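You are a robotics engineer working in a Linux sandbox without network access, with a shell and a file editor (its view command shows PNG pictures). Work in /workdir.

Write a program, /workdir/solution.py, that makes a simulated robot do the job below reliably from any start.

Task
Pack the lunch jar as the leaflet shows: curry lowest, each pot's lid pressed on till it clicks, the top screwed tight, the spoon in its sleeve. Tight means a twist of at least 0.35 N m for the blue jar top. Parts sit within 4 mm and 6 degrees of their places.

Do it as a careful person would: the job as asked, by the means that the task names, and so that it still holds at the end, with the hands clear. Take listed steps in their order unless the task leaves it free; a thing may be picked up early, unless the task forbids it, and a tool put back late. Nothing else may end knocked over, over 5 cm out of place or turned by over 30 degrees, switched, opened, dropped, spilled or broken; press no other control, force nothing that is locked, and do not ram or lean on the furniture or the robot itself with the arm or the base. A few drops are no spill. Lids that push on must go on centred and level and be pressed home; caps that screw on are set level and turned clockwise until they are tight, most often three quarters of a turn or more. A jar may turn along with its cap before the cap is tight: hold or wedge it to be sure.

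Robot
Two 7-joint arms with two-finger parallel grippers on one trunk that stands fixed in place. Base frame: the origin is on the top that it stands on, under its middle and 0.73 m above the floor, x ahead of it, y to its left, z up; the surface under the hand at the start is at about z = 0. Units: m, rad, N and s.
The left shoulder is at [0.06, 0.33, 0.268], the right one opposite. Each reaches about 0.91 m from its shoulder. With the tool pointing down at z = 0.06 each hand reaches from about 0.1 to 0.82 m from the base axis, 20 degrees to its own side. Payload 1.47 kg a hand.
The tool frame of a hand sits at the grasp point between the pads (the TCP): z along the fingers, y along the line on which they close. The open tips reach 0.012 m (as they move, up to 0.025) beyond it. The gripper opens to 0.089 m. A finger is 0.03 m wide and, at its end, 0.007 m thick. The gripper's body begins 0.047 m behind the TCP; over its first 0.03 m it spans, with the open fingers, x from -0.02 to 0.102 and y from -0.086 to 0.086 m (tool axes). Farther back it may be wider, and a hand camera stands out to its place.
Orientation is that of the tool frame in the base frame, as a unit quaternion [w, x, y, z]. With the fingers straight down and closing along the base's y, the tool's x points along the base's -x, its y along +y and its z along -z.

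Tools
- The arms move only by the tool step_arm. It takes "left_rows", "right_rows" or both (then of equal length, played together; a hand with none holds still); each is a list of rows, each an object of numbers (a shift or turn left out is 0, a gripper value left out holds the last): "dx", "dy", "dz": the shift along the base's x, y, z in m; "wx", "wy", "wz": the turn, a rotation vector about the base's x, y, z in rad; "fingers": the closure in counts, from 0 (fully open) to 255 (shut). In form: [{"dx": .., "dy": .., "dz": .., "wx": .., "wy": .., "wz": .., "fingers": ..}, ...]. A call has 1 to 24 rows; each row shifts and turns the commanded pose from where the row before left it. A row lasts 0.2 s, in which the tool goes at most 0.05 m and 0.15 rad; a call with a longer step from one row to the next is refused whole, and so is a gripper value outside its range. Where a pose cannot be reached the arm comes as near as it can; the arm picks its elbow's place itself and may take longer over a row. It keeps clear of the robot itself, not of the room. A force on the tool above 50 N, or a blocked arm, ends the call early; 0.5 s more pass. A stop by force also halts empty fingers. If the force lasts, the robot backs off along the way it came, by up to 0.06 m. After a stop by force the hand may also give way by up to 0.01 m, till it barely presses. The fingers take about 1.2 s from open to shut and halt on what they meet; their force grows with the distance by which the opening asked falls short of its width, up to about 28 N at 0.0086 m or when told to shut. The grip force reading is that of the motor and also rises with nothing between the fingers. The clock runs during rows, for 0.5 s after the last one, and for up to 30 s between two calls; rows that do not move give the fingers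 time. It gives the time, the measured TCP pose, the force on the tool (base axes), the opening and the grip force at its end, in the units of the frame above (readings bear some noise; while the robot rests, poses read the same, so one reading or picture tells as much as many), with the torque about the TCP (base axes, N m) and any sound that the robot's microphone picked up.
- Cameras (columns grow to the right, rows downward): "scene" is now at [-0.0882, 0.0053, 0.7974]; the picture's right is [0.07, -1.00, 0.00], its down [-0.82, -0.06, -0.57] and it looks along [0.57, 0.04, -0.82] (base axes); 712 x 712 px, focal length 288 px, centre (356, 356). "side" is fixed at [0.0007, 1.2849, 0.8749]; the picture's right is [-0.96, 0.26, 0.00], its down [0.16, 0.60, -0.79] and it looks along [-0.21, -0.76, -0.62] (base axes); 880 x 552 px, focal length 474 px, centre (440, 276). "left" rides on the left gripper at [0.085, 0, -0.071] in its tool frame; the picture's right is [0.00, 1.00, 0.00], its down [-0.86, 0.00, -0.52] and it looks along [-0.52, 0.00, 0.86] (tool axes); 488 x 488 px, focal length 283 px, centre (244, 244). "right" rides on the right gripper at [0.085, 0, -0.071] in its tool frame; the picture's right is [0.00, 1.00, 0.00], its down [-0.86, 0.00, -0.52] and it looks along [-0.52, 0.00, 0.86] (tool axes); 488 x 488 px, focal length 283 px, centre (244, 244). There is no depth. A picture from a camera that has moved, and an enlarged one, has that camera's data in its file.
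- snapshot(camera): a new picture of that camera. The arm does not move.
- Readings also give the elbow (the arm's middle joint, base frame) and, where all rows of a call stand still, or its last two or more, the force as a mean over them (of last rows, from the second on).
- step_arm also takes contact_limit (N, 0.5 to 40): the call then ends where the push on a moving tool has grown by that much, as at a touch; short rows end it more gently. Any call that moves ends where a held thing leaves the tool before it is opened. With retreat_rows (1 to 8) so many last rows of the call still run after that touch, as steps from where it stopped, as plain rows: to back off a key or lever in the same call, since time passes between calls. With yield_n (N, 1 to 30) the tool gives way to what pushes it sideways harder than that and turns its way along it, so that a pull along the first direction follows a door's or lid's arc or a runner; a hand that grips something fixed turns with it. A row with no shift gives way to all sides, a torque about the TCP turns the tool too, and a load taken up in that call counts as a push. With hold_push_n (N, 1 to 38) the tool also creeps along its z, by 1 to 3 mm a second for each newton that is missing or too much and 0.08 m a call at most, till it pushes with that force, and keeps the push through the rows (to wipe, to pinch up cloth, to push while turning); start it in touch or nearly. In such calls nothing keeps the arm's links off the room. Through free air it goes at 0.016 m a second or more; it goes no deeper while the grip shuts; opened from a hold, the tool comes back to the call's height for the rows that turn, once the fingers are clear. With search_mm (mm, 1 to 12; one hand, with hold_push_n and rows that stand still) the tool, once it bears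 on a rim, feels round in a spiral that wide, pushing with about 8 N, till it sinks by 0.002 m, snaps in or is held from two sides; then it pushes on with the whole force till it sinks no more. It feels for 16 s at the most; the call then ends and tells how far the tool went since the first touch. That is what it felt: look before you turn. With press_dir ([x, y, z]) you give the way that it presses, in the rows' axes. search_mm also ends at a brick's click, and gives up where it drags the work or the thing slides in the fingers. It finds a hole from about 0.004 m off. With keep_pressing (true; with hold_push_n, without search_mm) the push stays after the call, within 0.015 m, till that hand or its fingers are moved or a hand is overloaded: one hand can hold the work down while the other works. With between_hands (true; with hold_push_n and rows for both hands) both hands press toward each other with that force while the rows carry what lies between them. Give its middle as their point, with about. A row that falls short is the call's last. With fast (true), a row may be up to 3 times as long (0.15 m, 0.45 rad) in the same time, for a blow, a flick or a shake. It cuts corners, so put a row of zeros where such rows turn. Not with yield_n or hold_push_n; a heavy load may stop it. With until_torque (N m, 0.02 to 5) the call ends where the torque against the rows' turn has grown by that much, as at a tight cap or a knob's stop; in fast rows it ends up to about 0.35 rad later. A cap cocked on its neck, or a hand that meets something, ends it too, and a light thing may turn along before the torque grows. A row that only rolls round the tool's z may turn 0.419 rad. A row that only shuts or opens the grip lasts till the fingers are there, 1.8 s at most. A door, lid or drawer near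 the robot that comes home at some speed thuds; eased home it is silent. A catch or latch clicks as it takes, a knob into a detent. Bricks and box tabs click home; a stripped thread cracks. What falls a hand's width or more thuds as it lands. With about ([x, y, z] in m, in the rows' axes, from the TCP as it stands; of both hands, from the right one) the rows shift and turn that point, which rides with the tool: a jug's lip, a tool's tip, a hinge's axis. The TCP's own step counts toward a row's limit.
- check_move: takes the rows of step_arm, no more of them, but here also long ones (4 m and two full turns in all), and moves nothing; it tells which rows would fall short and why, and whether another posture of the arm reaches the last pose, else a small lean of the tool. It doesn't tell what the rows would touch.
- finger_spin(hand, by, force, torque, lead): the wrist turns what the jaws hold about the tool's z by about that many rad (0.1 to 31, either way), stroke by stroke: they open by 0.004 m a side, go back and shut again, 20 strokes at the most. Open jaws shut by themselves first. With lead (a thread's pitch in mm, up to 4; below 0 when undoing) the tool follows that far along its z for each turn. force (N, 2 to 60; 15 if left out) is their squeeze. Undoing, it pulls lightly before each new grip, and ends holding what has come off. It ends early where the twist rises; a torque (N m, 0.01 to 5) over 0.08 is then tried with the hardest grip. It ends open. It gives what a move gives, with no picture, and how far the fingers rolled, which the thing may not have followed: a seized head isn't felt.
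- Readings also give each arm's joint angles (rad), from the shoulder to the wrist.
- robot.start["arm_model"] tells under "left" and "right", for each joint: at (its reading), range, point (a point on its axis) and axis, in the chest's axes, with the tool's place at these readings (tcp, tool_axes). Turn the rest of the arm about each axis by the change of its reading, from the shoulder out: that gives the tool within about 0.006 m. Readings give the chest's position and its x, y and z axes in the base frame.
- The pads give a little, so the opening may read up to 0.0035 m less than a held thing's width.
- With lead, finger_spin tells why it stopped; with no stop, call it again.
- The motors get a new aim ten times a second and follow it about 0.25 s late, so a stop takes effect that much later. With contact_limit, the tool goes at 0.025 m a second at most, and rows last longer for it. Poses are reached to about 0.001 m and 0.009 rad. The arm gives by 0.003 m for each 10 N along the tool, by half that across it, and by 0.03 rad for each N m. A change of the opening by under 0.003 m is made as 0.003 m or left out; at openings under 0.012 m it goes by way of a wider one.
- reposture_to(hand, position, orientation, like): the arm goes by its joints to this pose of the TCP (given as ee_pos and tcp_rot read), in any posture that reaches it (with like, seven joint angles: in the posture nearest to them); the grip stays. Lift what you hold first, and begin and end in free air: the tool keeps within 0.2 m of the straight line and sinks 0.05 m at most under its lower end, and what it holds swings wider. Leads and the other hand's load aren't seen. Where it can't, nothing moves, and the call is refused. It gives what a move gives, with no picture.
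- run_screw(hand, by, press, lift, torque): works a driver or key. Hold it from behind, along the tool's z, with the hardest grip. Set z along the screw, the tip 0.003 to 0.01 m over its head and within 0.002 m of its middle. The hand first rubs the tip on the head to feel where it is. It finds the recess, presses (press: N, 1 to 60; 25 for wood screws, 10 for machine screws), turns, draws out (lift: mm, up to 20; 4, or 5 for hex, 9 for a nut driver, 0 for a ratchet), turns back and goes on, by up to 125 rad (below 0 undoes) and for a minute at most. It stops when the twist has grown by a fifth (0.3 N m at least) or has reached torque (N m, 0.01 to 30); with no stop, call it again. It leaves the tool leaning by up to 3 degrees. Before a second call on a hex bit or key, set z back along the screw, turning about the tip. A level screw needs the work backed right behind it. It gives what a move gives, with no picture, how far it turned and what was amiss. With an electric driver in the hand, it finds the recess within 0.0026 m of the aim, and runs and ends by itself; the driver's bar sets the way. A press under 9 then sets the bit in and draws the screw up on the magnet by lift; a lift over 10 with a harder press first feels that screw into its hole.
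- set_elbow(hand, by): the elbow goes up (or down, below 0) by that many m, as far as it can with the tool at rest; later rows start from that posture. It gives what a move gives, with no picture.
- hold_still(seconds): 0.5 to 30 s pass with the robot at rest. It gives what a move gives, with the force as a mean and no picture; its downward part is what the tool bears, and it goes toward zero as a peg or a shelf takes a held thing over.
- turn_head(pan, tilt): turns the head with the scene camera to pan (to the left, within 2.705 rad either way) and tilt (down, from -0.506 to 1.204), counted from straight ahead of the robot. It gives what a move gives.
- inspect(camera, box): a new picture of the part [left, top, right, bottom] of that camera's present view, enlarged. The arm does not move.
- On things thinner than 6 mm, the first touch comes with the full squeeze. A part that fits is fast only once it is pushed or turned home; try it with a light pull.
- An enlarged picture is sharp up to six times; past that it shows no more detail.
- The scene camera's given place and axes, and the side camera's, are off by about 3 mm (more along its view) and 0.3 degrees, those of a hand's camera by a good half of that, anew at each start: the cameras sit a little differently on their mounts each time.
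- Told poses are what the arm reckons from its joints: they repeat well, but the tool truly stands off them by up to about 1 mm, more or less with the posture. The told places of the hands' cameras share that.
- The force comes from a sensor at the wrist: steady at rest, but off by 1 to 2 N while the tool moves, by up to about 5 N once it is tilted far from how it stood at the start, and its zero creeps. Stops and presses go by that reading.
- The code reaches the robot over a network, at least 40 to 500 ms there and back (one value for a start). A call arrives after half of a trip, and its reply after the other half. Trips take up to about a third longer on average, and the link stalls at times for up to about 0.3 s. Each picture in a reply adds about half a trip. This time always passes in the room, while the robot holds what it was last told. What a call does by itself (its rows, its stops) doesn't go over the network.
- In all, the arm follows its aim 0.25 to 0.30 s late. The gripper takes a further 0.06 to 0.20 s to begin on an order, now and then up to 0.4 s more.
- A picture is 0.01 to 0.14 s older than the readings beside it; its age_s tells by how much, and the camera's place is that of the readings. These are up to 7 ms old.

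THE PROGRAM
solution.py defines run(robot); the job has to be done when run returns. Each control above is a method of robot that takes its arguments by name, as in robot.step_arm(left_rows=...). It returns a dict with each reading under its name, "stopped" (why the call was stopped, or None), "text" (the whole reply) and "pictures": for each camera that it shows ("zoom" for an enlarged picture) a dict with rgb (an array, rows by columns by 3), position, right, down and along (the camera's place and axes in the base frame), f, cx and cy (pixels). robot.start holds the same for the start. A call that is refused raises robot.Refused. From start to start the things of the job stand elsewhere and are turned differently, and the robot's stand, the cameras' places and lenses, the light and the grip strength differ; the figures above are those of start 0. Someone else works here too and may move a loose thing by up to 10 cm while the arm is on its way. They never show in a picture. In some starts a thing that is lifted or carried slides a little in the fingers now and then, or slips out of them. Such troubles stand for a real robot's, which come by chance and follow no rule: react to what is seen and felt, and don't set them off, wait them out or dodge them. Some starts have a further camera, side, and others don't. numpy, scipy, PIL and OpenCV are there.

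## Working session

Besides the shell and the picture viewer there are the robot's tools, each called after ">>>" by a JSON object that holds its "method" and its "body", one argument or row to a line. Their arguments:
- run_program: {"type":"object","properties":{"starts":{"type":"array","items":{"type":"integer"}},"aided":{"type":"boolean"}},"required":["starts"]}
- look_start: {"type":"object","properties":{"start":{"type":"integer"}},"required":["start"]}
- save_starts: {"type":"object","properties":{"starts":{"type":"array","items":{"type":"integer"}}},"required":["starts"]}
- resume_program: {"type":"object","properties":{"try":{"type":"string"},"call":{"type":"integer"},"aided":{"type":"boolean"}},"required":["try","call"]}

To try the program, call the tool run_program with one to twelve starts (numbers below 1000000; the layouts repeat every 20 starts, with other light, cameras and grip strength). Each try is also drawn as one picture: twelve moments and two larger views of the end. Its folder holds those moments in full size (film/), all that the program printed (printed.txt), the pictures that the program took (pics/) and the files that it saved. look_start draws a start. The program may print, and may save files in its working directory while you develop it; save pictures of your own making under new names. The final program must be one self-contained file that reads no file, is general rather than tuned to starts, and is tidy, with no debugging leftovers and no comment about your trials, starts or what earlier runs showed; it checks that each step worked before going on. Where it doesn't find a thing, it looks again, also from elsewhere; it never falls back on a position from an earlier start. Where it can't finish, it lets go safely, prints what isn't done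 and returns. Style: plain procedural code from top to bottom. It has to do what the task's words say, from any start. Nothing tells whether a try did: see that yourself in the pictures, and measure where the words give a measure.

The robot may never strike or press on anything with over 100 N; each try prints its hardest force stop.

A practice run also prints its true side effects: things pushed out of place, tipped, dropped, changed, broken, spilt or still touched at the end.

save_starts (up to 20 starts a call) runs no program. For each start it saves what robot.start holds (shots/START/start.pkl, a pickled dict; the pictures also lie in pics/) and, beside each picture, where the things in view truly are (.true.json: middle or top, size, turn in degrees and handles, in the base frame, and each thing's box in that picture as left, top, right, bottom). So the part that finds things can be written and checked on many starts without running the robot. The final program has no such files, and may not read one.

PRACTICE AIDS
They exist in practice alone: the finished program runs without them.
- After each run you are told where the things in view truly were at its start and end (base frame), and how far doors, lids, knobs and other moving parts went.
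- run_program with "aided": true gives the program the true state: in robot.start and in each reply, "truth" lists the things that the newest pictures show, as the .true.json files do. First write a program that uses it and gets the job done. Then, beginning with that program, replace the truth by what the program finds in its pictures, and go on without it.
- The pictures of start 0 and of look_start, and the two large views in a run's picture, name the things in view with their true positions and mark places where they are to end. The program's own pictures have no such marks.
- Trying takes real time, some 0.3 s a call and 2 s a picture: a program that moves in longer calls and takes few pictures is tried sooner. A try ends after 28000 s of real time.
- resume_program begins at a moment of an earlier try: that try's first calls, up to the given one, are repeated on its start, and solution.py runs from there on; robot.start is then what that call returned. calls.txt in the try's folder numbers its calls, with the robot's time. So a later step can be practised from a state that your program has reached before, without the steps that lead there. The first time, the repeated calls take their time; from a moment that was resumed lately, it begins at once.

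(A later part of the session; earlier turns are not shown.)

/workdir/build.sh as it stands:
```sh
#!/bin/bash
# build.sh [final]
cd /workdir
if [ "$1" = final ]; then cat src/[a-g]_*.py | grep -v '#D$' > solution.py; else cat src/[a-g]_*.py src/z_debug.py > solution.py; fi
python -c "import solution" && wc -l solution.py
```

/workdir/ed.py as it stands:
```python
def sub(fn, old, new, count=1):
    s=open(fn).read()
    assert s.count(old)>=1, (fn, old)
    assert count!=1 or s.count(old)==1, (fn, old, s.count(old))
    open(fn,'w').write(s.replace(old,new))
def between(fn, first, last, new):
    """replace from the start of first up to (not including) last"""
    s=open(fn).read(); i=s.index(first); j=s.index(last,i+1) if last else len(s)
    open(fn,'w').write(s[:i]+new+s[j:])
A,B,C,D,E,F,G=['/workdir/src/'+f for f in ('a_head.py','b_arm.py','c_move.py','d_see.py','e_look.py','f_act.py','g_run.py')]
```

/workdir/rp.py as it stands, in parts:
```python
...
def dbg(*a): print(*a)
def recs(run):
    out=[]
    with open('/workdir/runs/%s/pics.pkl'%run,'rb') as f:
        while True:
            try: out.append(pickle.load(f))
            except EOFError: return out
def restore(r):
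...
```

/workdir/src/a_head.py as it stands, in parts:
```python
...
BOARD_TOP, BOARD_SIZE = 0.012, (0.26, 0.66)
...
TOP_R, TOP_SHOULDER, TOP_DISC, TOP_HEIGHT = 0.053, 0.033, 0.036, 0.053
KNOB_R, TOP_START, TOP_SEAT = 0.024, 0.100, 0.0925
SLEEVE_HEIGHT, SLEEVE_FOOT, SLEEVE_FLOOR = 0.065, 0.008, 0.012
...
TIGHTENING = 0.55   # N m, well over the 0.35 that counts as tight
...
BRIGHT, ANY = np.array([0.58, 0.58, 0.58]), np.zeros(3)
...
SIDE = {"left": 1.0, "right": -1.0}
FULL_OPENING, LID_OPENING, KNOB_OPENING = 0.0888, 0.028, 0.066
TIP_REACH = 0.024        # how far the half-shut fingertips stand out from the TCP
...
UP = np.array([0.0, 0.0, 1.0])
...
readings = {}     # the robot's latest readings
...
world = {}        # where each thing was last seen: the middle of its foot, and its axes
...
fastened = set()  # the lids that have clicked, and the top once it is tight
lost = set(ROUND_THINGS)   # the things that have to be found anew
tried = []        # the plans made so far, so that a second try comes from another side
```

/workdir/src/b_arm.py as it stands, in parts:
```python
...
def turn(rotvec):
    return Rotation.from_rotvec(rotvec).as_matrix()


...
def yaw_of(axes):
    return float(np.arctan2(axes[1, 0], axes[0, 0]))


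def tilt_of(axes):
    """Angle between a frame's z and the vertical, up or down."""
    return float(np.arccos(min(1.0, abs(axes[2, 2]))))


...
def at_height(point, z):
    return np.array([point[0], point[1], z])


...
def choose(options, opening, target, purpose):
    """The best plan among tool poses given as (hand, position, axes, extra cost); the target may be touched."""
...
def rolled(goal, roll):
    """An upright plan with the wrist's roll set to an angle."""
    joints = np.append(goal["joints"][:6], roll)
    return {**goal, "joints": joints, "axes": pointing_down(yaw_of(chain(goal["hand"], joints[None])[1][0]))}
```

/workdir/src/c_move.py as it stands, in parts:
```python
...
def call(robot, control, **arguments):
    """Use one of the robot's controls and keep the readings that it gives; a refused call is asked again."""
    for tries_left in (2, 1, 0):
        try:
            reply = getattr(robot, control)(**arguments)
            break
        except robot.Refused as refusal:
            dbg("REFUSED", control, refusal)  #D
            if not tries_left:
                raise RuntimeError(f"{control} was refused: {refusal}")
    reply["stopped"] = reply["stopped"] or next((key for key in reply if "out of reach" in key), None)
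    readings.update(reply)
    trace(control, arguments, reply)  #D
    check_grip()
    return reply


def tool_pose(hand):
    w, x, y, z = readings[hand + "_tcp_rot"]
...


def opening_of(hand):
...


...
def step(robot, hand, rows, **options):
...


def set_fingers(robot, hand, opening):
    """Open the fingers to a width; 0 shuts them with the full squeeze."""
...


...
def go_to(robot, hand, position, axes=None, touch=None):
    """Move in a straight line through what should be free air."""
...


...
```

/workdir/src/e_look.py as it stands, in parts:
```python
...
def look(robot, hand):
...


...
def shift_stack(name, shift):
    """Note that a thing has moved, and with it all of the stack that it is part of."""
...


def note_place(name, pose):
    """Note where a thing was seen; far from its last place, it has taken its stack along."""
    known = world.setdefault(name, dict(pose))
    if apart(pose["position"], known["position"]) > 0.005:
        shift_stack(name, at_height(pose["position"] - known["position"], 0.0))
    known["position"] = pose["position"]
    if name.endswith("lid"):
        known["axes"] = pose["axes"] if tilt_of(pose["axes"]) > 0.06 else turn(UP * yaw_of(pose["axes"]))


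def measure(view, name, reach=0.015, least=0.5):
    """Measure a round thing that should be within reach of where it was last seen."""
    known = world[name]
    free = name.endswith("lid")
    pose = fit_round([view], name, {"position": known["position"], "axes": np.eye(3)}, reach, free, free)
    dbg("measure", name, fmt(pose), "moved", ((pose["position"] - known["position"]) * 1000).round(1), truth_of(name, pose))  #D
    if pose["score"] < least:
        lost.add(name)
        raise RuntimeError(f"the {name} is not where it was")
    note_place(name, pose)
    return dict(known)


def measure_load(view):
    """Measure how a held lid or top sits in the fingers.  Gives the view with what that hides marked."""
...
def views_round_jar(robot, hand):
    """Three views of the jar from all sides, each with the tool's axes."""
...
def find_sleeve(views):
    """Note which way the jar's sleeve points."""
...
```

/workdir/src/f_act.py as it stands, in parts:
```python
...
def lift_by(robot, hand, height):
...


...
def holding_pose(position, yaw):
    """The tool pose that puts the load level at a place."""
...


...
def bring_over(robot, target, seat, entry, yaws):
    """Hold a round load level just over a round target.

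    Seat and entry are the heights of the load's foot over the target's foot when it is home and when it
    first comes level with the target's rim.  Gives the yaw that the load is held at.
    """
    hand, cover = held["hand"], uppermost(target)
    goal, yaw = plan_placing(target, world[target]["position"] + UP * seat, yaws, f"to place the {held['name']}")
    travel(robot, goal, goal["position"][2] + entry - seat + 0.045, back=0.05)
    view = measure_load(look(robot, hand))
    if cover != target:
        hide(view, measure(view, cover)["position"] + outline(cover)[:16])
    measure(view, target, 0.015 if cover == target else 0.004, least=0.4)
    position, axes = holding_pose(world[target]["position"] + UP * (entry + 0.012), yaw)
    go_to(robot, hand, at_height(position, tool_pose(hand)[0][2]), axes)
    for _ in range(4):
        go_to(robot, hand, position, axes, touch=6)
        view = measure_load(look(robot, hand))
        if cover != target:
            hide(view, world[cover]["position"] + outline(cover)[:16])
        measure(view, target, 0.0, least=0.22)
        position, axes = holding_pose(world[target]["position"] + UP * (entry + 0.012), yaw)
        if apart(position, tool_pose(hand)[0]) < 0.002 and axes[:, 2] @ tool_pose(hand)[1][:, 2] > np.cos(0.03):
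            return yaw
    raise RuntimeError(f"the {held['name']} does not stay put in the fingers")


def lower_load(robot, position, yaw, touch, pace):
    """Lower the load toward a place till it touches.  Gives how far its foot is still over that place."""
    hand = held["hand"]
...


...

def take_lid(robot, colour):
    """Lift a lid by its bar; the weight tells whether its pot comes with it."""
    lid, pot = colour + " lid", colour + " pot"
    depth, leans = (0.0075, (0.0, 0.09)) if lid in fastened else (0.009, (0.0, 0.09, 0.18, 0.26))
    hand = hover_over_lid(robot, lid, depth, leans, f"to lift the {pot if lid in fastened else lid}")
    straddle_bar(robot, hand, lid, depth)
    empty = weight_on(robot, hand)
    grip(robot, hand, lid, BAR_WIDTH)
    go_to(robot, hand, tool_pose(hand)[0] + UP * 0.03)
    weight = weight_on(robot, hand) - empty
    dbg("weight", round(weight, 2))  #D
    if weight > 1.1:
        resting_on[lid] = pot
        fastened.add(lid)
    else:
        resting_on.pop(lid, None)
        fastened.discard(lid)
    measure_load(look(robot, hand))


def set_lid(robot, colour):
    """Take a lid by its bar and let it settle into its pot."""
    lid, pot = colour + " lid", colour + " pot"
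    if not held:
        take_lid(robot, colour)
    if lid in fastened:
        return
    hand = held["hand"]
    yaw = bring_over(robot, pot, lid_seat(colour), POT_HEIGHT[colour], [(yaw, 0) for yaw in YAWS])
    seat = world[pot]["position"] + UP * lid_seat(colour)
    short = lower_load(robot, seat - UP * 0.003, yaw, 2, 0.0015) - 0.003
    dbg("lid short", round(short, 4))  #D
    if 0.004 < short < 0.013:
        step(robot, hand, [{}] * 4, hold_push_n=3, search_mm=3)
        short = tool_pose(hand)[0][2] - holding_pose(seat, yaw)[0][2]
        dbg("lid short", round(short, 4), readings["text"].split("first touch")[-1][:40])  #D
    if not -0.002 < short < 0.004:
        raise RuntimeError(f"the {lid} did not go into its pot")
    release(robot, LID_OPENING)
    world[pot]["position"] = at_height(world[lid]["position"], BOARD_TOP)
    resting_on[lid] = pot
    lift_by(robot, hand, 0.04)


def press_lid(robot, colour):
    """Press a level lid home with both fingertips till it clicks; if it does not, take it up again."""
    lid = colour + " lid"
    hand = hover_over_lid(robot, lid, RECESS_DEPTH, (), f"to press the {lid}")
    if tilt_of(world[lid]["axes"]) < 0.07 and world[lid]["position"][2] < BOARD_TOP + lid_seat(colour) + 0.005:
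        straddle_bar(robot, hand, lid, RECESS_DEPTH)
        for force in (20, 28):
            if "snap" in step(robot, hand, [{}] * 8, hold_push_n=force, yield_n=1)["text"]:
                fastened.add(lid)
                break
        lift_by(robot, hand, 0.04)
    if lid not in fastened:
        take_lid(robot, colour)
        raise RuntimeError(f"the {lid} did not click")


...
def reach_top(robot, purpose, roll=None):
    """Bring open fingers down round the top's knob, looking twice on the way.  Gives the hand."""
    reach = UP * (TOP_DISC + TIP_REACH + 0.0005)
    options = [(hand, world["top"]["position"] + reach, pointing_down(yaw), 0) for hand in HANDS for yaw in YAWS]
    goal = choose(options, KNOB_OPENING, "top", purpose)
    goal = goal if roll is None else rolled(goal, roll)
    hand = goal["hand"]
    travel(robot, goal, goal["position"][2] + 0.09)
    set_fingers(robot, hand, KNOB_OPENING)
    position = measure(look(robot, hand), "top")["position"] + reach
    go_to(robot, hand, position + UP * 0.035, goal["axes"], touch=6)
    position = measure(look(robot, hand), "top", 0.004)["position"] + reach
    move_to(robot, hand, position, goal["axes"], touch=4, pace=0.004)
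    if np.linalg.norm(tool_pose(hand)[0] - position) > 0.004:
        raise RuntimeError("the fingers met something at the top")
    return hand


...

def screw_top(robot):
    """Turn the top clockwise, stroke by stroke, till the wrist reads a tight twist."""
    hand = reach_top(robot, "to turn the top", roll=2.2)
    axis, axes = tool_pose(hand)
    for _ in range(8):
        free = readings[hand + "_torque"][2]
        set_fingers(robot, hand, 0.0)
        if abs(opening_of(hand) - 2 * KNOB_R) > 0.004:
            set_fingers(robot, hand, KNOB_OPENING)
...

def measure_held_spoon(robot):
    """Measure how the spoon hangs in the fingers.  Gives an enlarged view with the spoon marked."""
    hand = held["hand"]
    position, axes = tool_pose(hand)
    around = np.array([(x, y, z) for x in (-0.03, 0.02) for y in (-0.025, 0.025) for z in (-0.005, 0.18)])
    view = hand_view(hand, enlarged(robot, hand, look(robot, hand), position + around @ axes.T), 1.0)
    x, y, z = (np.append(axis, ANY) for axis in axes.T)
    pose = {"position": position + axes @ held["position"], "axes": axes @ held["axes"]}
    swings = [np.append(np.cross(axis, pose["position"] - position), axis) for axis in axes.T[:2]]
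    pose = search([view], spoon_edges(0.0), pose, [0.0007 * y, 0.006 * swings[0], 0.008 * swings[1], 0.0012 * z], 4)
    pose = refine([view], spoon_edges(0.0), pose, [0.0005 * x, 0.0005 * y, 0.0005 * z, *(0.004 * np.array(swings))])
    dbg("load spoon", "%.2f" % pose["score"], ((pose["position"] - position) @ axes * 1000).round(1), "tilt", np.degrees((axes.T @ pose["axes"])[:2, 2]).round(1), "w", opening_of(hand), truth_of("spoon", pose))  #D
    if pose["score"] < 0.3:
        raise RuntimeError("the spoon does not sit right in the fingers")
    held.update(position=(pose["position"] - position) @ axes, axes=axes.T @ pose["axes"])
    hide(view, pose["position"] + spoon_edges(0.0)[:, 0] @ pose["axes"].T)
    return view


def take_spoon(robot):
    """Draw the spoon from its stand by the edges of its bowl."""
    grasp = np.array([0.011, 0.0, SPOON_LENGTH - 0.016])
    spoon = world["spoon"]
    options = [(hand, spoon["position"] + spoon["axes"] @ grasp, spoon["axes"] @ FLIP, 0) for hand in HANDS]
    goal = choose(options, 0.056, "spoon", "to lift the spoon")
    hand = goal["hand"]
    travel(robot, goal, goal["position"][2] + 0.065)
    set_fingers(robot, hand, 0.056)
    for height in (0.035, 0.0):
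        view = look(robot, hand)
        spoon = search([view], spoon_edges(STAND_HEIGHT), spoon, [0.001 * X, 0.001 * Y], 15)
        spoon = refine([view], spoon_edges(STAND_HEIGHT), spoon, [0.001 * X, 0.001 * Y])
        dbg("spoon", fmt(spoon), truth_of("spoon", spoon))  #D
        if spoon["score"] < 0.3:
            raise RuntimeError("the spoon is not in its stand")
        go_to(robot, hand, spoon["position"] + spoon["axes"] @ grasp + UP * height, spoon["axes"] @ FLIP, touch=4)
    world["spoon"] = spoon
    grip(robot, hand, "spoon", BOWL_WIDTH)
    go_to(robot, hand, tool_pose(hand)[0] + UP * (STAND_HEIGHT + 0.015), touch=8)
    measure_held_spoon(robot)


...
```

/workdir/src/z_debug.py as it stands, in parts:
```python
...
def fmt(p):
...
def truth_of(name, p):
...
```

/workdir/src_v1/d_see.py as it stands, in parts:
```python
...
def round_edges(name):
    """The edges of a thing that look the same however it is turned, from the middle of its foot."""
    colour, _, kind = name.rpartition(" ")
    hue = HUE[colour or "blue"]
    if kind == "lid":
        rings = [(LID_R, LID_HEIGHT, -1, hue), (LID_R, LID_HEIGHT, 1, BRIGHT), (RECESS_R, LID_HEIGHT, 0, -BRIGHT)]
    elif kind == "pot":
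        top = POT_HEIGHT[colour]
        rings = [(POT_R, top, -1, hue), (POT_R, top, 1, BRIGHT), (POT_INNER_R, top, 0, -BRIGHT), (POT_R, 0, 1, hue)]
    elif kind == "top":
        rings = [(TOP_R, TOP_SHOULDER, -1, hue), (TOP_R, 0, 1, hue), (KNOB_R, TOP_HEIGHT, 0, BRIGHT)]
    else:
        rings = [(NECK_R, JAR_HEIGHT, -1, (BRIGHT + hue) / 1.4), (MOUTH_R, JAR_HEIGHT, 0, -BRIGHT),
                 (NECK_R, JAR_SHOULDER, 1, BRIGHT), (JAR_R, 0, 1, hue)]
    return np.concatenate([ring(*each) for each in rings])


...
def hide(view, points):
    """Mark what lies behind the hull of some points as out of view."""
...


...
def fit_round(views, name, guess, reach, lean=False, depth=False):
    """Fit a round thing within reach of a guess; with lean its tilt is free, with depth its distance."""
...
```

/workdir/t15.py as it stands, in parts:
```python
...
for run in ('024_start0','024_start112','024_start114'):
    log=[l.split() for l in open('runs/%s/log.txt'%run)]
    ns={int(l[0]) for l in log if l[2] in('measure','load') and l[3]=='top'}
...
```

```bash
cd /workdir && sed -i "s/log=\[l.split() for l in open('runs\/%s\/log.txt'%run)\]/log=[l.split() for l in open('runs\/%s\/log.txt'%run) if len(l.split())>3]/" t15.py && python t15.py
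```

```text
17
194 False 1.01 [-0.2  0.5  0.1]
196 False 0.99 [-0.3  0.4  0.7]
200 True 0.95 [-0.4 -0.2  2.3]
203 True 0.90 [-0.7  0.1  1.3]
206 True 0.87 [-0.5  0.2  2. ]
214 False 0.75 [-0.5  0.5  0.5]
216 False 0.77 [-0.7  0.4  1.1]
201 False 1.02 [0.  1.2 0.3]
203 False 0.99 [-0.   1.   0.8]
207 True 0.89 [-0.3  1.   2. ]
202 False 0.91 [1.3 0.4 0.2]
204 False 0.90 [1.4 0.5 0.8]
208 True 0.88 [0.7 0.8 1.9]
211 True 0.87 [1.  0.8 1.8]
214 True 0.85 [0.5 0.2 2.1]
222 False 0.75 [0.1 1.  0.3]
224 False 0.74 [-0.  1.  1.]
knob near [[0.9508, 0.024, 0.0505], [0.9491, 0.0245, 0.051], [0.9369, 0.0245, 0.0515], [0.9243, 0.024, 0.05]] [1.  0.9 1.  1.  0.9 1.1 1.1 1.  0.9 0.9 0.9 0.9 0.9 0.9 0.9 1.  0.9]
knob near dark [[0.189, 0.0215, 0.052], [0.1825, 0.022, 0.0525], [0.1746, 0.021, 0.051], [0.1714, 0.022, 0.053]] [ 0.   0.1  0.2  0.4  0.3 -0.  -0.   0.1  0.4  0.5  0.1  0.2  0.2  0.4  0.4 -0.  -0. ]
knob far [[1.1568, 0.0245, 0.05], [1.1151, 0.024, 0.0505], [1.1036, 0.025, 0.0495], [1.1033, 0.0245, 0.0505]] [1.3 1.3 1.  1.2 1.2 1.2 1.  1.3 1.3 1.  1.2 1.2 1.  1.1 1.1 1.2 1. ]
shoulder near [[0.347, 0.053, 0.0335], [0.3423, 0.053, 0.034], [0.3363, 0.053, 0.033], [0.326, 0.053, 0.0345]] [0.4 0.5 0.5 0.4 0.5 0.2 0.3 0.3 0.4 0.5 0.2 0.4 0.4 0.3 0.4 0.1 0.2]
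disc [[0.6116, 0.0495, 0.036], [0.595, 0.05, 0.036], [0.4044, 0.0525, 0.036], [0.3541, 0.052, 0.036]] [0.3 0.6 1.  1.  1.  0.1 0.2 0.5 0.7 0.8 0.3 0.5 1.  1.1 1.  0.1 0.2]
knob foot [[1.1096, 0.024, 0.036], [1.096, 0.0245, 0.037], [1.064, 0.0245, 0.0375], [1.0476, 0.024, 0.0365]] [1.1 1.2 1.2 1.2 1.2 1.  1.  1.2 1.2 1.2 1.1 1.1 1.1 1.1 1.1 1.  1. ]
```

```bash
cd /workdir && python - <<'EOF'
from ed import *
sub(D,'''        rings = [(TOP_R, TOP_SHOULDER, -1, hue), (TOP_R, 0, 1, hue), (KNOB_R, TOP_HEIGHT, 0, BRIGHT)]
''','''        rings = [(TOP_R, TOP_SHOULDER, -1, hue), (TOP_R, 0, 1, hue), (KNOB_R, TOP_DISC, 1, BRIGHT),
                 (KNOB_R, KNOB_SHOULDER, 0, BRIGHT)]
''')
sub(A,'KNOB_R, TOP_START, TOP_SEAT = 0.024, 0.100, 0.0925','KNOB_R, KNOB_SHOULDER = 0.024, 0.0505\nTOP_START, TOP_SEAT, THREAD_PITCH = 0.100, 0.0925, 0.004   # the top\'s foot over the jar\'s: set on, and tight')
EOF
cat > t16.py <<'EOF'
from rp import *
for run in ('024_start0','024_start112','024_start114'):
    log=[l.split() for l in open('runs/%s/log.txt'%run) if len(l.split())>3]
    ns={int(l[0]) for l in log if l[2] in('measure','load') and l[3]=='top'}
    for r in recs(run):
        if r['n'] in ns:
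            v=restore(r); print(r['n'],end=' ')
            if held: measure_load(v)
            else:
                p=fit_round([v],'top',{'position':world['top']['position'],'axes':np.eye(3)},.015,lean=True,depth=True); print(fmt(p),truth_of('top',p))
EOF
python t16.py
```

```text
194 [ 0.3789 -0.1551  0.0134] yaw -0.0 tilt 0.2 score 1.10 | err [-0.1  0.8  0.9] true yaw 175 tilt 0
196 [ 0.3787 -0.1553  0.0133] yaw 0.0 tilt 0.0 score 1.11 | err [-0.3  0.7  0.8] true yaw 175 tilt 0
200 load top 1.05 [-2.   0.2 58.8] tilt [ 0.6 -0.1] w 0.0481 | err [-0.5 -0.4  1.5] true yaw 175 tilt 0
203 load top 1.04 [-2.1  0.4 59.2] tilt [ 0.6 -0.1] w 0.0481 | err [-0.7  0.3  0.9] true yaw -155 tilt 1
206 load top 1.02 [-2.3  0.3 59. ] tilt [ 0.6 -0.2] w 0.0481 | err [-0.5  0.1  1.3] true yaw -155 tilt 0
214 [0.2642 0.0004 0.1129] yaw 0.0 tilt 0.6 score 0.95 | err [-0.5  0.4  0.4] true yaw -155 tilt 0
216 [0.2645 0.0004 0.1132] yaw 0.0 tilt 0.0 score 0.92 | err [-0.5  0.4  0.7] true yaw -155 tilt 0
274 [0.2656 0.0012 0.1059] yaw 0.0 tilt 0.4 score 0.99 | err [0.4 1.1 1.4] true yaw -136 tilt 0
276 [0.2653 0.0008 0.106 ] yaw 0.0 tilt 0.2 score 1.00 | err [0.1 0.8 1.5] true yaw -136 tilt 0
334 [0.2626 0.0008 0.1051] yaw 0.0 tilt 0.0 score 0.99 | err [-0.4  0.8  0.6] true yaw -148 tilt 0
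336 [0.2623 0.0011 0.1049] yaw 0.0 tilt 0.5 score 0.93 | err [-0.5  1.1  0.4] true yaw -148 tilt 0
201 [ 0.3668 -0.1666  0.0138] yaw 0.0 tilt 0.2 score 1.11 | err [-0.3  1.4  1.3] true yaw -90 tilt 0
203 [ 0.3668 -0.1668  0.0133] yaw 0.0 tilt 0.0 score 1.09 | err [-0.2  1.2  0.8] true yaw -90 tilt 0
207 load top 1.03 [-1.   0.2 59.4] tilt [ 0.9 -0.2] w 0.0476 | err [-0.3  1.   1.7] true yaw -90 tilt 0
210 load top 0.98 [-0.9 -0.2 59.2] tilt [0.8 0.1] w 0.0476 | err [-0.2  0.4  1.7] true yaw -90 tilt 3
215 load top 0.98 [-0.9  0.1 59.2] tilt [ 0.5 -0.2] w 0.0476 | err [-0.9  1.3  1.5] true yaw -120 tilt 3
220 load top 1.02 [-1.  -0.4 59.8] tilt [ 0.8 -0.1] w 0.0473 | err [-0.7  0.8  1.9] true yaw -153 tilt 3
202 [ 0.3964 -0.1775  0.0139] yaw 0.0 tilt 0.6 score 1.02 | err [1.4 0.7 1.4] true yaw 115 tilt 0
204 [ 0.3967 -0.1774  0.0136] yaw 0.0 tilt 0.6 score 1.04 | err [1.5 0.8 1.1] true yaw 115 tilt 0
208 load top 0.99 [-1.3  0.5 60.2] tilt [ 0.5 -0.1] w 0.0472 | err [0.8 0.7 1.5] true yaw 115 tilt 0
211 load top 0.99 [-1.5  0.5 59.9] tilt [ 0.4 -0.2] w 0.0472 | err [1.  0.9 1.5] true yaw 145 tilt 1
214 load top 0.97 [-2.   0.6 60.3] tilt [ 0.6 -0.2] w 0.0472 | err [0.5 0.4 1.9] true yaw 145 tilt 1
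222 [0.2648 0.0008 0.1134] yaw 0.0 tilt 0.7 score 0.95 | err [0.1 0.7 0.9] true yaw 145 tilt 0
224 [0.2647 0.0011 0.1132] yaw 0.0 tilt 0.7 score 0.91 | err [-0.   0.9  0.7] true yaw 145 tilt 0
282 [ 0.2668 -0.0065  0.1097] yaw -0.0 tilt 13.0 score 0.85 | err [ 0.7 -2.6  4.5] true yaw 157 tilt 0
284 [0.268  0.0015 0.1061] yaw 0.3 tilt 0.3 score 0.97 | err [ 0.8 -0.5  1.6] true yaw 157 tilt 0
342 [0.2664 0.0114 0.1093] yaw 0.0 tilt 13.1 score 0.82 | err [0.8 2.5 4.1] true yaw 148 tilt 0
344 [ 0.2678 -0.0056  0.1111] yaw 0.0 tilt 8.9 score 0.50 | err [ 1.4 -4.5  6.3] true yaw 148 tilt 0
```

```bash
cd /workdir && python - <<'EOF'
from ed import *
between(F,'''    view = measure_load(look(robot, hand))
    if cover != target:
        hide(view, measure(view''','''    position, axes = holding_pose(world[target]["position"] + UP * (entry + 0.012), yaw)
    go_to(robot, hand, at_height''','''    measure(measure_load(look(robot, hand)), cover, least=0.45)
''')
sub(F,'measure(view, target, 0.0, least=0.22)','measure(view, target, 0.0 if cover == target else 0.003, least=0.22)')
between(E,'def note_place','def measure(','''def note_place(name, pose):
    """Note where a thing was seen; the stack that it is part of goes along."""
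    known = world.setdefault(name, dict(pose))
    shift_stack(name, at_height(pose["position"] - known["position"], 0.0))
    known["position"] = pose["position"]
    if name.endswith("lid"):
        known["axes"] = pose["axes"] if tilt_of(pose["axes"]) > 0.06 else turn(UP * yaw_of(pose["axes"]))


''')
sub(E,'''    free = name.endswith("lid")
    pose = fit_round([view], name, {"position": known["position"], "axes": np.eye(3)}, reach, free, free)
''','''    pose = fit_round([view], name, {"position": known["position"], "axes": np.eye(3)}, reach,
                     lean=name.endswith("lid"), depth=name.endswith(("lid", "top")))
''')
sub(F,'TOP_DISC + TIP_REACH + 0.0005','TOP_DISC + TIP_REACH')
sub(F,'goal if roll is None else rolled(goal, roll)','goal if roll is None else rolled(goal, roll * SIDE[goal["hand"]])')
between(F,'def screw_top','def measure_held_spoon','''def clamp_knob(robot, hand):
    set_fingers(robot, hand, 0.0)
    if abs(opening_of(hand) - 2 * KNOB_R) > 0.004:
        set_fingers(robot, hand, KNOB_OPENING)
        raise RuntimeError("the fingers did not close on the top's knob")


def run_top_down(robot, hand):
    """Turn the top clockwise, stroke by stroke, till it meets its seat."""
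    middle, axes = tool_pose(hand)
    for _ in range(6):
        clamp_knob(robot, hand)
        stopped = step(robot, hand, [{"wz": -0.15}] * 24, hold_push_n=6, until_torque=0.2)["stopped"]
        turned = (yaw_of(axes) - yaw_of(tool_pose(hand)[1]) + 0.3) % (2 * np.pi) - 0.3
        dbg("stroke", tool_pose(hand)[0], readings[hand + "_torque"], readings[hand + "_wrist_force"], round(np.degrees(turned)), np.round(readings[hand + "_joint angles"], 2))  #D
        sunk = UP * THREAD_PITCH * turned / (2 * np.pi)
        if stopped and (world["top"]["position"] - sunk)[2] > BOARD_TOP + TOP_SEAT + 0.004:
            step(robot, hand, [{"wz": (turned + 0.5) / 24}] * 24, hold_push_n=3)
            set_fingers(robot, hand, KNOB_OPENING)
            raise RuntimeError("the top jammed on its thread and was turned back")
        world["top"]["position"], middle = world["top"]["position"] - sunk, middle - sunk
        set_fingers(robot, hand, KNOB_OPENING)
        step(robot, hand, [{"dz": 0.002}] + [{"wz": turned / 12}] * 12)
        go_to(robot, hand, middle, axes)
        if stopped:
            return
    raise RuntimeError("the top's thread does not take")


def screw_top(robot):
    """Run the top down, then tighten it in small steps against the wrist's torque reading.

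    A growing push keeps the jar from turning along.
    """
    hand = reach_top(robot, "to turn the top", roll=1.8)
    run_top_down(robot, hand)
    idle = readings[hand + "_torque"][2]
    clamp_knob(robot, hand)
    for push in np.linspace(12, 30, 14):
        reply = step(robot, hand, [{"wz": -0.03}] * 2 + [{}] * 2, hold_push_n=float(push))
        twist = reply[hand + "_torque"][2] - idle
        dbg("twist", tool_pose(hand)[0], round(twist, 2), readings[hand + "_wrist_force"])  #D
        if twist >= TIGHTENING:
            break
    set_fingers(robot, hand, KNOB_OPENING)
    lift_by(robot, hand, 0.04)
    if twist < TIGHTENING or measure(look(robot, hand), "top", 0.006)["position"][2] > BOARD_TOP + TOP_SEAT + 0.004:
        raise RuntimeError("the top did not get tight on its seat")
    fastened.add("top")


''')
sub(F,'''    goal = choose(options, 0.056, "spoon", "to lift the spoon")
    hand = goal["hand"]
''','''    goal = choose(options, 0.056, "spoon", "to lift the spoon")
    hand = goal["hand"]
    find_sleeve(views_round_jar(robot, hand))
''')
# a click may come as soon as the lid goes in
sub(A,'tried = [] ','sounds = []       # what the microphone has picked up\ntried = [] ')
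sub(C,'''    readings.update(reply)
''','''    readings.update(reply)
    sounds.append(str(reply.get("heard")))
''')
sub(F,'''            if "snap" in step(robot, hand, [{}] * 8, hold_push_n=force, yield_n=1)["text"]:
''','''            step(robot, hand, [{}] * 8, hold_push_n=force, yield_n=1)
            if "snap" in " ".join(sounds):
''')
sub(F,'''    short = lower_load(robot, seat - UP * 0.003''','''    sounds.clear()
    short = lower_load(robot, seat - UP * 0.003''')
sub(F,'''        take_lid(robot, colour)
        raise RuntimeError(f"the {lid} did not click")
''','''        take_lid(robot, colour)
    if lid not in fastened:
        raise RuntimeError(f"the {lid} did not click")
''')
sub(F,'''readings["text"].split("first touch")[-1][:40])''','''readings["text"].split("first touch")[-1].split("\\n")[0][:40])''')
EOF
python - <<'EOF'
from rp import *
for r in recs('024_start0'):
    if r['n']==155: print({k:v for k,v in r['readings'].items() if 'heard' in k or 'snap' in str(v)[:3000] and k!='text'}); print(list(r['readings']))
EOF
./build.sh
```

```text
{'heard': 'snap'}
['stopped', 'text', 'time_s', 'left_ee_pos', 'left_tcp_rot', 'left_wrist_force', 'left_torque', 'left_gripper_width', 'left_grasp_force', 'left_joint angles', 'left_elbow', 'right_ee_pos', 'right_tcp_rot', 'right_wrist_force', 'right_torque', 'right_gripper_width', 'right_grasp_force', 'right_joint angles', 'right_elbow', 'chest position', 'chest axes', 'head pan, tilt', 'truth', 'taken', '1.59 times; it has an f, cx and cy of its own', 'left_mean force', 'right_mean force', "right joints allow a turn about the tool's z of", "left joints allow a turn about the tool's z of", 'stopped in row 16 (right hand)', 'heard', 'stopped in row 16 (left hand)', 'stopped in row 10 (left hand)', 'stopped in row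 11 (left hand)', 'the left tool went since the first touch', 'stopped in row 4 (left hand)']
1280 solution.py
```

>>> {"method": "run_program", "body": {
  "starts": [0,102,112,114],
  "aided": true
}}

```text
start 0: the program ran to its end; ended at 251 s after 148 calls; force stops 0; side effects: none; picture: runs/026_start0/film.png
truly, at the start (base frame, m): lunch jar middle [0.265, -0.007, 0.064], turned -90.0 degrees; yellow curry pot middle [0.235, 0.125, 0.032], turned -90.0 degrees; green rice pot middle [0.355, 0.134, 0.03], turned 89.0 degrees; red relish pot middle [0.235, -0.145, 0.025], turned -90.0 degrees; lunch spoon middle [0.365, -0.264, 0.076], turned -90.0 degrees; yellow pot lid middle [0.235, 0.25, 0.019], turned -90.0 degrees; green pot lid middle [0.371, 0.268, 0.019], turned 39.0 degrees; red pot lid middle [0.235, -0.268, 0.019], turned -90.0 degrees; blue jar top middle [0.379, -0.156, 0.039], turned 175.0 degrees; lunch jar leaflet middle [0.567, 0.284, 0.133], turned -92.0 degrees; hand mill leaflet middle [0.577, -0.22, 0.133], turned -90.0 degrees; beech board middle [0.3, 0.0, 0.021], turned -90.0 degrees
truly, at the end (base frame, m): lunch jar middle [0.265, -0.007, 0.064], turned -90.0 degrees; yellow curry pot middle [0.265, 0.001, 0.04], turned -90.0 degrees; green rice pot middle [0.265, 0.0, 0.082], turned -2.0 degrees; red relish pot middle [0.235, -0.145, 0.025], turned -90.0 degrees; lunch spoon middle [0.365, -0.265, 0.076], turned -90.0 degrees; yellow pot lid middle [0.265, 0.001, 0.057], turned -90.0 degrees; green pot lid middle [0.265, 0.0, 0.097], turned -90.0 degrees; red pot lid middle [0.301, -0.264, 0.019], turned -93.0 degrees; blue jar top middle [0.379, -0.156, 0.039], turned 175.0 degrees
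Trouble: the red lid is not where it was
Trouble: no hand has room to lift the red lid
Trouble: no hand has room to lift the red lid
Trouble: no hand has room to lift the red lid
Not done: set the red lid on its pot
Not done: press the red lid home
Not done: stand the red pot in the jar
Not done: set the top on the jar
Not done: screw the top tight
Not done: put the spoon in its sleeve

start 102: the program ran to its end; ended at 468 s after 282 calls; force stops 0; side effects: none; picture: runs/026_start102/film.png
truly, at the start (base frame, m): lunch jar middle [0.315, 0.043, 0.064], turned -90.0 degrees; yellow curry pot middle [0.285, 0.175, 0.032], turned -90.0 degrees; green rice pot middle [0.442, 0.078, 0.03], turned -24.0 degrees; red relish pot middle [0.285, -0.095, 0.025], turned -90.0 degrees; lunch spoon middle [0.415, -0.214, 0.076], turned -90.0 degrees; yellow pot lid middle [0.23, 0.286, 0.019], turned -170.0 degrees; green pot lid middle [0.457, 0.282, 0.019], turned 90.0 degrees; red pot lid middle [0.207, -0.223, 0.016], turned -79.0 degrees; blue jar top middle [0.439, -0.121, 0.039], turned -171.0 degrees; lunch jar leaflet middle [0.629, 0.314, 0.133], turned -90.0 degrees; beech board middle [0.35, 0.05, 0.021], turned -90.0 degrees; hand mill leaflet middle [0.627, -0.17, 0.133], turned -90.0 degrees
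truly, at the end (base frame, m): lunch jar middle [0.313, 0.045, 0.064], turned -90.0 degrees; yellow curry pot middle [0.313, 0.053, 0.04], turned -90.0 degrees; green rice pot middle [0.313, 0.052, 0.082], turned -144.0 degrees; red relish pot middle [0.314, 0.052, 0.117], turned -90.0 degrees; lunch spoon middle [0.314, -0.008, 0.088], turned -87.0 degrees; yellow pot lid middle [0.313, 0.053, 0.057], turned -90.0 degrees; green pot lid middle [0.313, 0.052, 0.097], turned -90.0 degrees; red pot lid middle [0.314, 0.052, 0.127], turned -91.0 degrees; blue jar top middle [0.313, 0.052, 0.131], turned -135.0 degrees

start 112: the program ran to its end; ended at 581 s after 304 calls; force stops 0; side effects: none; picture: runs/026_start112/film.png
truly, at the start (base frame, m): lunch jar middle [0.364, -0.011, 0.064], turned 179.0 degrees; yellow curry pot middle [0.235, 0.125, 0.032], turned -90.0 degrees; green rice pot middle [0.362, 0.163, 0.03], turned -13.0 degrees; red relish pot middle [0.235, -0.145, 0.025], turned -90.0 degrees; lunch spoon middle [0.365, -0.264, 0.076], turned -90.0 degrees; yellow pot lid middle [0.21, 0.308, 0.019], turned 48.0 degrees; green pot lid middle [0.369, 0.292, 0.019], turned 67.0 degrees; red pot lid middle [0.255, -0.315, 0.019], turned 75.0 degrees; blue jar top middle [0.367, -0.168, 0.039], turned -90.0 degrees; hand mill leaflet middle [0.577, -0.22, 0.133], turned -90.0 degrees; beech board middle [0.3, 0.0, 0.021], turned -90.0 degrees; lunch jar leaflet middle [0.564, 0.288, 0.133], turned -88.0 degrees
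truly, at the end (base frame, m): lunch jar middle [0.365, -0.007, 0.064], turned 176.0 degrees; yellow curry pot middle [0.372, -0.008, 0.04], turned -125.0 degrees; green rice pot middle [0.372, -0.008, 0.082], turned -51.0 degrees; red relish pot middle [0.372, -0.008, 0.118], turned -4.0 degrees; lunch spoon middle [0.312, -0.003, 0.088], turned 176.0 degrees; yellow pot lid middle [0.372, -0.008, 0.057], turned -4.0 degrees; green pot lid middle [0.371, -0.008, 0.098], turned -4.0 degrees; red pot lid middle [0.372, -0.008, 0.128], turned 176.0 degrees; blue jar top middle [0.372, -0.008, 0.131], turned -88.0 degrees
Trouble: the green pot caught in the jar
Trouble: the top slipped from the fingers

start 114: the program ran to its end; ended at 461 s after 287 calls; force stops 0; side effects: none; picture: runs/026_start114/film.png
truly, at the start (base frame, m): lunch jar middle [0.265, -0.007, 0.064], turned -90.0 degrees; yellow curry pot middle [0.235, 0.125, 0.032], turned -90.0 degrees; green rice pot middle [0.416, 0.123, 0.03], turned -5.0 degrees; red relish pot middle [0.235, -0.145, 0.025], turned -90.0 degrees; lunch spoon middle [0.365, -0.264, 0.076], turned -90.0 degrees; yellow pot lid middle [0.221, 0.307, 0.019], turned 115.0 degrees; green pot lid middle [0.365, 0.25, 0.019], turned -90.0 degrees; red pot lid middle [0.195, -0.276, 0.019], turned -146.0 degrees; blue jar top middle [0.395, -0.178, 0.039], turned 115.0 degrees; lunch jar leaflet middle [0.577, 0.22, 0.133], turned -90.0 degrees; hand mill leaflet middle [0.577, -0.22, 0.133], turned -90.0 degrees; beech board middle [0.3, 0.0, 0.021], turned -90.0 degrees
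truly, at the end (base frame, m): lunch jar middle [0.265, -0.005, 0.064], turned -88.0 degrees; yellow curry pot middle [0.264, 0.002, 0.04], turned -89.0 degrees; green rice pot middle [0.266, 0.001, 0.082], turned -153.0 degrees; red relish pot middle [0.265, 0.001, 0.117], turned -179.0 degrees; lunch spoon middle [0.365, -0.264, 0.076], turned -90.0 degrees; yellow pot lid middle [0.264, 0.002, 0.057], turned -89.0 degrees; green pot lid middle [0.266, 0.001, 0.097], turned 91.0 degrees; red pot lid middle [0.265, 0.001, 0.127], turned 91.0 degrees; blue jar top middle [0.264, 0.002, 0.131], turned 155.0 degrees
Trouble: the top does not sit right in the fingers
Trouble: the top slipped from the fingers
Trouble: the spoon is not in its stand
Trouble: the spoon is not in its stand
Not done: put the spoon in its sleeve
```

```bash
cd /workdir && cat > lg.sh <<'EOF'
#!/bin/bash
# lg.sh RUN FROM TO : log lines of calls FROM..TO
awk -v a=${2:-0} -v b=${3:-9999} '$1>=a && $1<=b' /workdir/runs/$1/log.txt | sed 's/the force on the tool changed by as much as was[a-z ]*/touch/; s/ (left hand)//; s/ (right hand)//; s/  */ /g' | cut -c1-${W:-170}
EOF
chmod +x lg.sh; echo == 0; ./lg.sh 026_start0 128 | head -24; echo == 102; ./lg.sh 026_start102 195 | grep -v "plan"; echo == 114;  ./lg.sh 026_start114 180 | grep -v "found\|stroke\|twist"
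```

```text
== 0
130 228s measure green lid [0.265 0.0015 0.0896] yaw 89.9 tilt 0.8 score 0.91 moved [-0. 0.3 -0.4] | err [-0. 1.5 -0.4] true yaw -90 tilt 0
130 228s plan to lift the red lid left 2.5 [ 1.13 0.74 0.2 1.54 -0.18 0.87 -0.18] tilt 0
133 232s measure red lid [ 0.2357 -0.2668 0.011 ] yaw -89.8 tilt 1.4 score 1.11 moved [ 3.4 1.1 -1. ] | err [ 0.6 1. -1. ] true yaw -90 tilt 0
135 236s measure red lid [ 0.236 -0.2587 0.0117] yaw -86.1 tilt 14.4 score 0.06 moved [0.4 8.1 0.7] | err [-66.5 6.1 -0.6] true yaw -93 tilt 0
135 236s TROUBLE the red lid is not where it was
141 244s found top [ 0.3775 -0.155 0.012 ] yaw 0.0 tilt 0.0 score 1.09 | err [-1.5 1. -0.5] true yaw 175 tilt 0
141 244s found jar [0.2638 0.0013 0.012 ] yaw 0.0 tilt 0.0 score 0.81 | err [-1.2 1.3 0. ] true yaw -90 tilt 0
141 244s found red lid [ 0.2979 -0.2639 0.012 ] yaw 87.3 tilt 1.0 score 0.99 | err [-3. 0.1 -0. ] true yaw -93 tilt 0
141 244s found red pot [ 0.2319 -0.1436 0.012 ] yaw 0.0 tilt 0.0 score 0.81 | err [-3.1 1.4 0. ] true yaw -90 tilt 0
141 244s TROUBLE no hand has room to lift the red lid
144 247s found top [ 0.3775 -0.1549 0.012 ] yaw 0.0 tilt 0.0 score 1.09 | err [-1.5 1.1 -0.5] true yaw 175 tilt 0
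144 247s found jar [0.2638 0.0013 0.012 ] yaw 0.0 tilt 0.0 score 0.81 | err [-1.2 1.3 0. ] true yaw -90 tilt 0
144 247s found red lid [ 0.2979 -0.2639 0.012 ] yaw 87.3 tilt 1.0 score 0.99 | err [-3. 0.1 -0. ] true yaw -93 tilt 0
144 247s found red pot [ 0.2319 -0.1436 0.012 ] yaw 0.0 tilt 0.0 score 0.81 | err [-3.1 1.4 0. ] true yaw -90 tilt 0
144 247s TROUBLE no hand has room to lift the red lid
147 250s found top [ 0.3775 -0.1549 0.012 ] yaw 0.0 tilt 0.0 score 1.09 | err [-1.5 1.1 -0.5] true yaw 175 tilt 0
147 250s found jar [0.2638 0.0013 0.012 ] yaw 0.0 tilt 0.0 score 0.81 | err [-1.2 1.3 0. ] true yaw -90 tilt 0
147 250s found red lid [ 0.2979 -0.2639 0.012 ] yaw 87.3 tilt 1.0 score 0.99 | err [-3. 0.1 -0. ] true yaw -93 tilt 0
147 250s found red pot [ 0.2319 -0.1436 0.012 ] yaw 0.0 tilt 0.0 score 0.80 | err [-3.1 1.4 0. ] true yaw -90 tilt 0
147 250s TROUBLE no hand has room to lift the red lid
== 102
198 323s load top 1.02 [-1.7 0.1 60.4] tilt [ 0.8 -0.3] w 0.0476 | err [0.3 0.3 1.7] true yaw -171 tilt 0
201 327s load top 1.02 [-1.7 0.3 61.5] tilt [ 0.8 -0.3] w 0.0476 | err [ 0. -0.5 1.7] true yaw -141 tilt 1
201 327s measure red lid [0.3159 0.0493 0.1202] yaw -91.2 tilt 2.1 score 1.00 moved [ 0.7 -1.3 0.2] | err [-0.2 -0.5 0.2] true yaw -91 tilt 0
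204 331s load top 1.00 [-1.9 0.3 60.9] tilt [ 0.8 -0.3] w 0.0476 | err [0.7 0.1 1.5] true yaw -141 tilt 0
204 331s measure jar [0.3151 0.05 0.012 ] yaw 0.0 tilt 0.0 score 0.63 moved [-0.5 0.9 0. ] | err [ 0.1 -0. 0. ] true yaw -90 tilt 0
206 336s step_arm ['stopped in row 8: touch'] [0.3146, 0.0512, 0.1747] [1.2, 0.5, -3.1] 0.0476
206 336s top short 0.0018 [0.3146 0.0512 0.1747]
212 343s measure top [0.3142 0.0503 0.1137] yaw 0.0 tilt 0.0 score 1.02 moved [-1. 0.3 1.7] | err [0.2 0.3 1.2] true yaw -141 tilt 0
214 346s measure top [0.3136 0.0505 0.1143] yaw 0.0 tilt 0.0 score 1.02 moved [-0.6 0.2 0.6] | err [-0.4 0.5 1.8] true yaw -141 tilt 0
217 357s stroke [0.3152 0.0494 0.1728] [-0.14, 0.24, 0.04] [2.6, -3.6, 6.0] 206 [ 0.89 0.02 0.09 2.18 -0.01 0.94 1.8 ]
222 370s stroke [0.3149 0.0501 0.1698] [-0.13, 0.19, 0.06] [0.4, -2.1, 5.8] 206 [0.8 0.03 0.18 2.18 0. 0.93 1.8 ]
227 384s stroke [0.3147 0.0504 0.1683] [-0.15, 0.2, 0.08] [0.9, -1.8, 5.9] 206 [ 0.73 0.03 0.26 2.18 -0.01 0.93 1.81]
232 395s step_arm ['stopped in row 12: the torque grew by the amount asked; the command'] [0.3146, 0.0511, 0.1666] [0.2, 0.7, 1.1] 0.0476
232 395s stroke [0.3146 0.0511 0.1666] [-0.02, 0.08, -0.3] [0.2, 0.7, 1.1] 84 [ 0.65 0.04 0.33 2.19 -0.02 0.92 -0.31]
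237 404s twist [0.3137 0.0509 0.1673] 0.35 [-1.8, -2.7, 11.8]
238 406s twist [0.3139 0.051 0.1673] 0.42 [-2.4, -3.6, 13.6]
239 408s twist [0.3141 0.0512 0.1671] 0.5 [-2.9, -4.5, 15.4]
240 409s twist [0.3143 0.0517 0.1671] 0.5 [-3.7, -5.4, 17.1]
241 410s twist [0.3143 0.052 0.1668] 0.56 [-3.5, -5.2, 17.2]
244 414s measure top [0.3142 0.0515 0.1054] yaw 0.0 tilt 0.0 score 1.03 moved [ 0.6 1. -1.1] | err [ 0.2 -0.5 0.9] true yaw -137 tilt 0
252 425s sleeve [0.3142 0.0515 0.012 ] yaw -92.0 tilt 0.0 score 0.35 | err [-0.1 -0.5 -0. ] true yaw -92 tilt 0
255 428s spoon [ 0.4155 -0.2144 0.012 ] yaw -89.9 tilt 0.0 score 0.32 | err [0.5 0.6 0. ] true yaw -90 tilt 0
257 430s spoon [ 0.4148 -0.2156 0.012 ] yaw -89.9 tilt 0.0 score 0.33 | err [-0.2 -0.6 0. ] true yaw -90 tilt 0
262 437s load spoon 0.44 [ -8.7 -0.1 113.3] tilt [-2. 0.2] w 0.0335 | err [ 0.3 0.8 -1.2] true yaw -90 tilt 0
267 445s load spoon 0.66 [-10.9 -0.1 112.8] tilt [-0. 0.3] w 0.0335 | err [-0.6 0.7 -0. ] true yaw -92 tilt 2
267 445s sleeve [0.3143 0.0523 0.012 ] yaw -92.0 tilt 0.0 score 0.69 | err [ 0.1 0.3 -0. ] true yaw -92 tilt 0
270 447s load spoon 0.68 [-11.1 0. 112.3] tilt [0.2 0.2] w 0.0335 | err [-0.7 0.9 -0.2] true yaw -92 tilt 0
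270 447s sleeve [0.3143 0.0525 0.012 ] yaw -92.0 tilt 0.0 score 0.59 | err [ 0.1 0.5 -0. ] true yaw -92 tilt 0
271 449s off [-0.4 0.3 2.9]
272 451s step_arm ['stopped in row 5: touch'] [0.3126, -0.018, 0.1887] [0.8, 0.5, 0.0] 0.0335
275 452s load spoon 0.66 [-10.8 0.1 112.9] tilt [-0. 0.1] w 0.0335 | err [ 0.2 0.9 -0.5] true yaw -92 tilt 0
275 452s sleeve [0.3144 0.0519 0.012 ] yaw -92.0 tilt 0.0 score 0.70 | err [ 0.2 -0.1 -0. ] true yaw -92 tilt 0
276 454s off [1.2 0.2 2.3]
278 461s step_arm ['stopped in row 16: touch'] [0.3131, -0.0182, 0.1389] [2.4, 1.6, -0.9] 0.0328
278 461s spoon short 0.001 [ 0.3131 -0.0182 0.1389]
== 114
180 281s step_arm ['stopped in row 9: touch'] [0.2651, -0.0013, 0.1508] [0.0, 0.0, -1.7] 0.014
180 281s pot short 0.0033 [ 0.2651 -0.0013 0.1508]
183 284s measure red lid [ 0.2659 -0.001 0.1196] yaw 89.2 tilt 1.2 score 0.94 moved [ 0.6 0.4 -0.4] | err [-0.1 -0.2 -0.4] true yaw 89 tilt 0
183 284s plan to lift the top right 0.6 [ 0.42 -0.04 0. 2.6 -0. 0.58 -0.63] tilt 0
188 293s measure top [ 0.3966 -0.1772 0.0134] yaw 0.0 tilt 0.0 score 1.01 moved [0.6 1.9 1.4] | err [1.6 0.8 0.9] true yaw 115 tilt 0
190 296s measure top [ 0.3966 -0.1769 0.0137] yaw 0.0 tilt 0.0 score 1.04 moved [-0. 0.4 0.3] | err [1.6 1.1 1.2] true yaw 115 tilt 0
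194 302s load top 0.38 [ 1.3 0.7 73.5] tilt [6.4 1.8] w 0.0476 | err [ 2.1 6.6 18.7] true yaw 117 tilt 0
194 302s TROUBLE the top does not sit right in the fingers
195 303s step_arm ['stopped in row 1: the held thing left the tool; the commanded pose '] [0.3963, -0.1763, 0.109] [0.1, -0.3, -0.5] 0.0
195 303s TROUBLE the top slipped from the fingers
201 310s plan to lift the top right 1.1 [ 0.41 -0.04 0. 2.6 -0. 0.58 -1.16] tilt 0
204 316s measure top [ 0.3986 -0.1791 0.0139] yaw 0.0 tilt 0.0 score 1.03 moved [0.1 2.1 1.9] | err [0.6 0.9 1.4] true yaw 117 tilt 0
206 319s measure top [ 0.3987 -0.179 0.0137] yaw 0.0 tilt 0.0 score 1.04 moved [ 0.2 0.1 -0.2] | err [0.7 1. 1.2] true yaw 117 tilt 0
210 325s load top 1.00 [ 0.1 0.5 60.8] tilt [ 0.6 -0.3] w 0.0476 | err [0.6 0.7 1.5] true yaw 117 tilt 0
210 325s plan to place the top right 0.1 [ 1. -0.2 0. 2.43 0.01 0.92 -1.1 ] tilt 1
213 329s load top 0.99 [ 0.5 0.3 60.6] tilt [ 0.7 -0.5] w 0.0476 | err [0.5 0.6 1.9] true yaw 147 tilt 1
213 329s measure red lid [ 0.2661 -0.0008 0.1196] yaw 89.3 tilt 6.1 score 0.96 moved [-0.6 1.1 0. ] | err [ 0. 0.9 -0.5] true yaw 89 tilt 0
216 333s load top 0.98 [-0.1 0.5 60.9] tilt [ 0.7 -0.4] w 0.0476 | err [0.6 0.5 1.1] true yaw 147 tilt 1
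216 333s measure jar [0.2657 0.001 0.012 ] yaw 0.0 tilt 0.0 score 0.65 moved [-0.4 1.1 0. ] | err [0.7 1. 0. ] true yaw -90 tilt 0
218 336s load top 0.98 [-0.3 0.4 61.2] tilt [ 0.6 -0.5] w 0.0476 | err [0.4 0.9 1. ] true yaw 147 tilt 1
218 336s measure jar [0.2658 0.0009 0.012 ] yaw 0.0 tilt 0.0 score 0.55 moved [ 0.1 -0.1 0. ] | err [0.8 0.9 0. ] true yaw -90 tilt 0
220 341s step_arm ['stopped in row 9: touch'] [0.2657, 0.0005, 0.1746] [-2.0, 0.6, -3.3] 0.0476
220 341s top short 0.0014 [0.2657 0.0005 0.1746]
222 343s plan to turn the top right 0.1 [ 1.01 -0.2 0. 2.42 -0. 0.92 -1.08] tilt 0
226 347s measure top [0.2647 0.0006 0.1141] yaw 0.0 tilt 0.0 score 0.99 moved [-1.1 -0.3 2.1] | err [-0.3 0.6 1.6] true yaw 147 tilt 0
228 350s measure top [0.2647 0.001 0.1141] yaw 0.0 tilt 0.0 score 1.00 moved [0. 0.3 0. ] | err [-0.3 1. 1.6] true yaw 147 tilt 0
246 398s step_arm ['stopped in row 12: the torque grew by the amount asked; the command'] [0.2649, 0.0015, 0.167] [-0.8, -0.2, 0.5] 0.048
258 416s measure top [0.2644 0.0025 0.1055] yaw 0.0 tilt 0.0 score 1.02 moved [-0.3 1.5 -0.7] | err [0.4 0.5 1. ] true yaw 155 tilt 0
258 416s plan to lift the spoon right 0.6 [ 0.16 -0.4 0. 2.75 -0. 0.78 1.74] tilt 0
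258 416s plan over the jar right 0.1 [ 1.02 -0.25 0. 2.34 -0. 1.05 -1.08] tilt 0
266 427s sleeve [0.2644 0.0025 0.012 ] yaw -87.7 tilt 0.0 score 0.46 | err [-0.4 0.5 -0. ] true yaw -88 tilt 0
269 432s spoon [ 0.3665 -0.2644 0.012 ] yaw -90.3 tilt 0.0 score 0.29 | err [ 1.5 0.6 -0. ] true yaw -90 tilt 0
269 432s TROUBLE the spoon is not in its stand
275 438s plan to lift the spoon left 2.7 [ 1.11 0.87 0. 1.05 -0. 1.22 -0.47] tilt 0
275 438s plan over the jar left 0.3 [ 1.01 -0.26 0. 2.34 0. 1.05 -0.56] tilt 0
282 450s sleeve [0.2653 0.0007 0.012 ] yaw -89.4 tilt 0.0 score 0.41 | err [ 0.5 -1.3 -0. ] true yaw -88 tilt 0
285 456s spoon [ 0.365 -0.266 0.012] yaw -90.3 tilt 0.0 score 0.30 | err [ 0.1 -1. -0. ] true yaw -90 tilt 0
285 456s TROUBLE the spoon is not in its stand
```

View /workdir/runs/026_start102/film.png

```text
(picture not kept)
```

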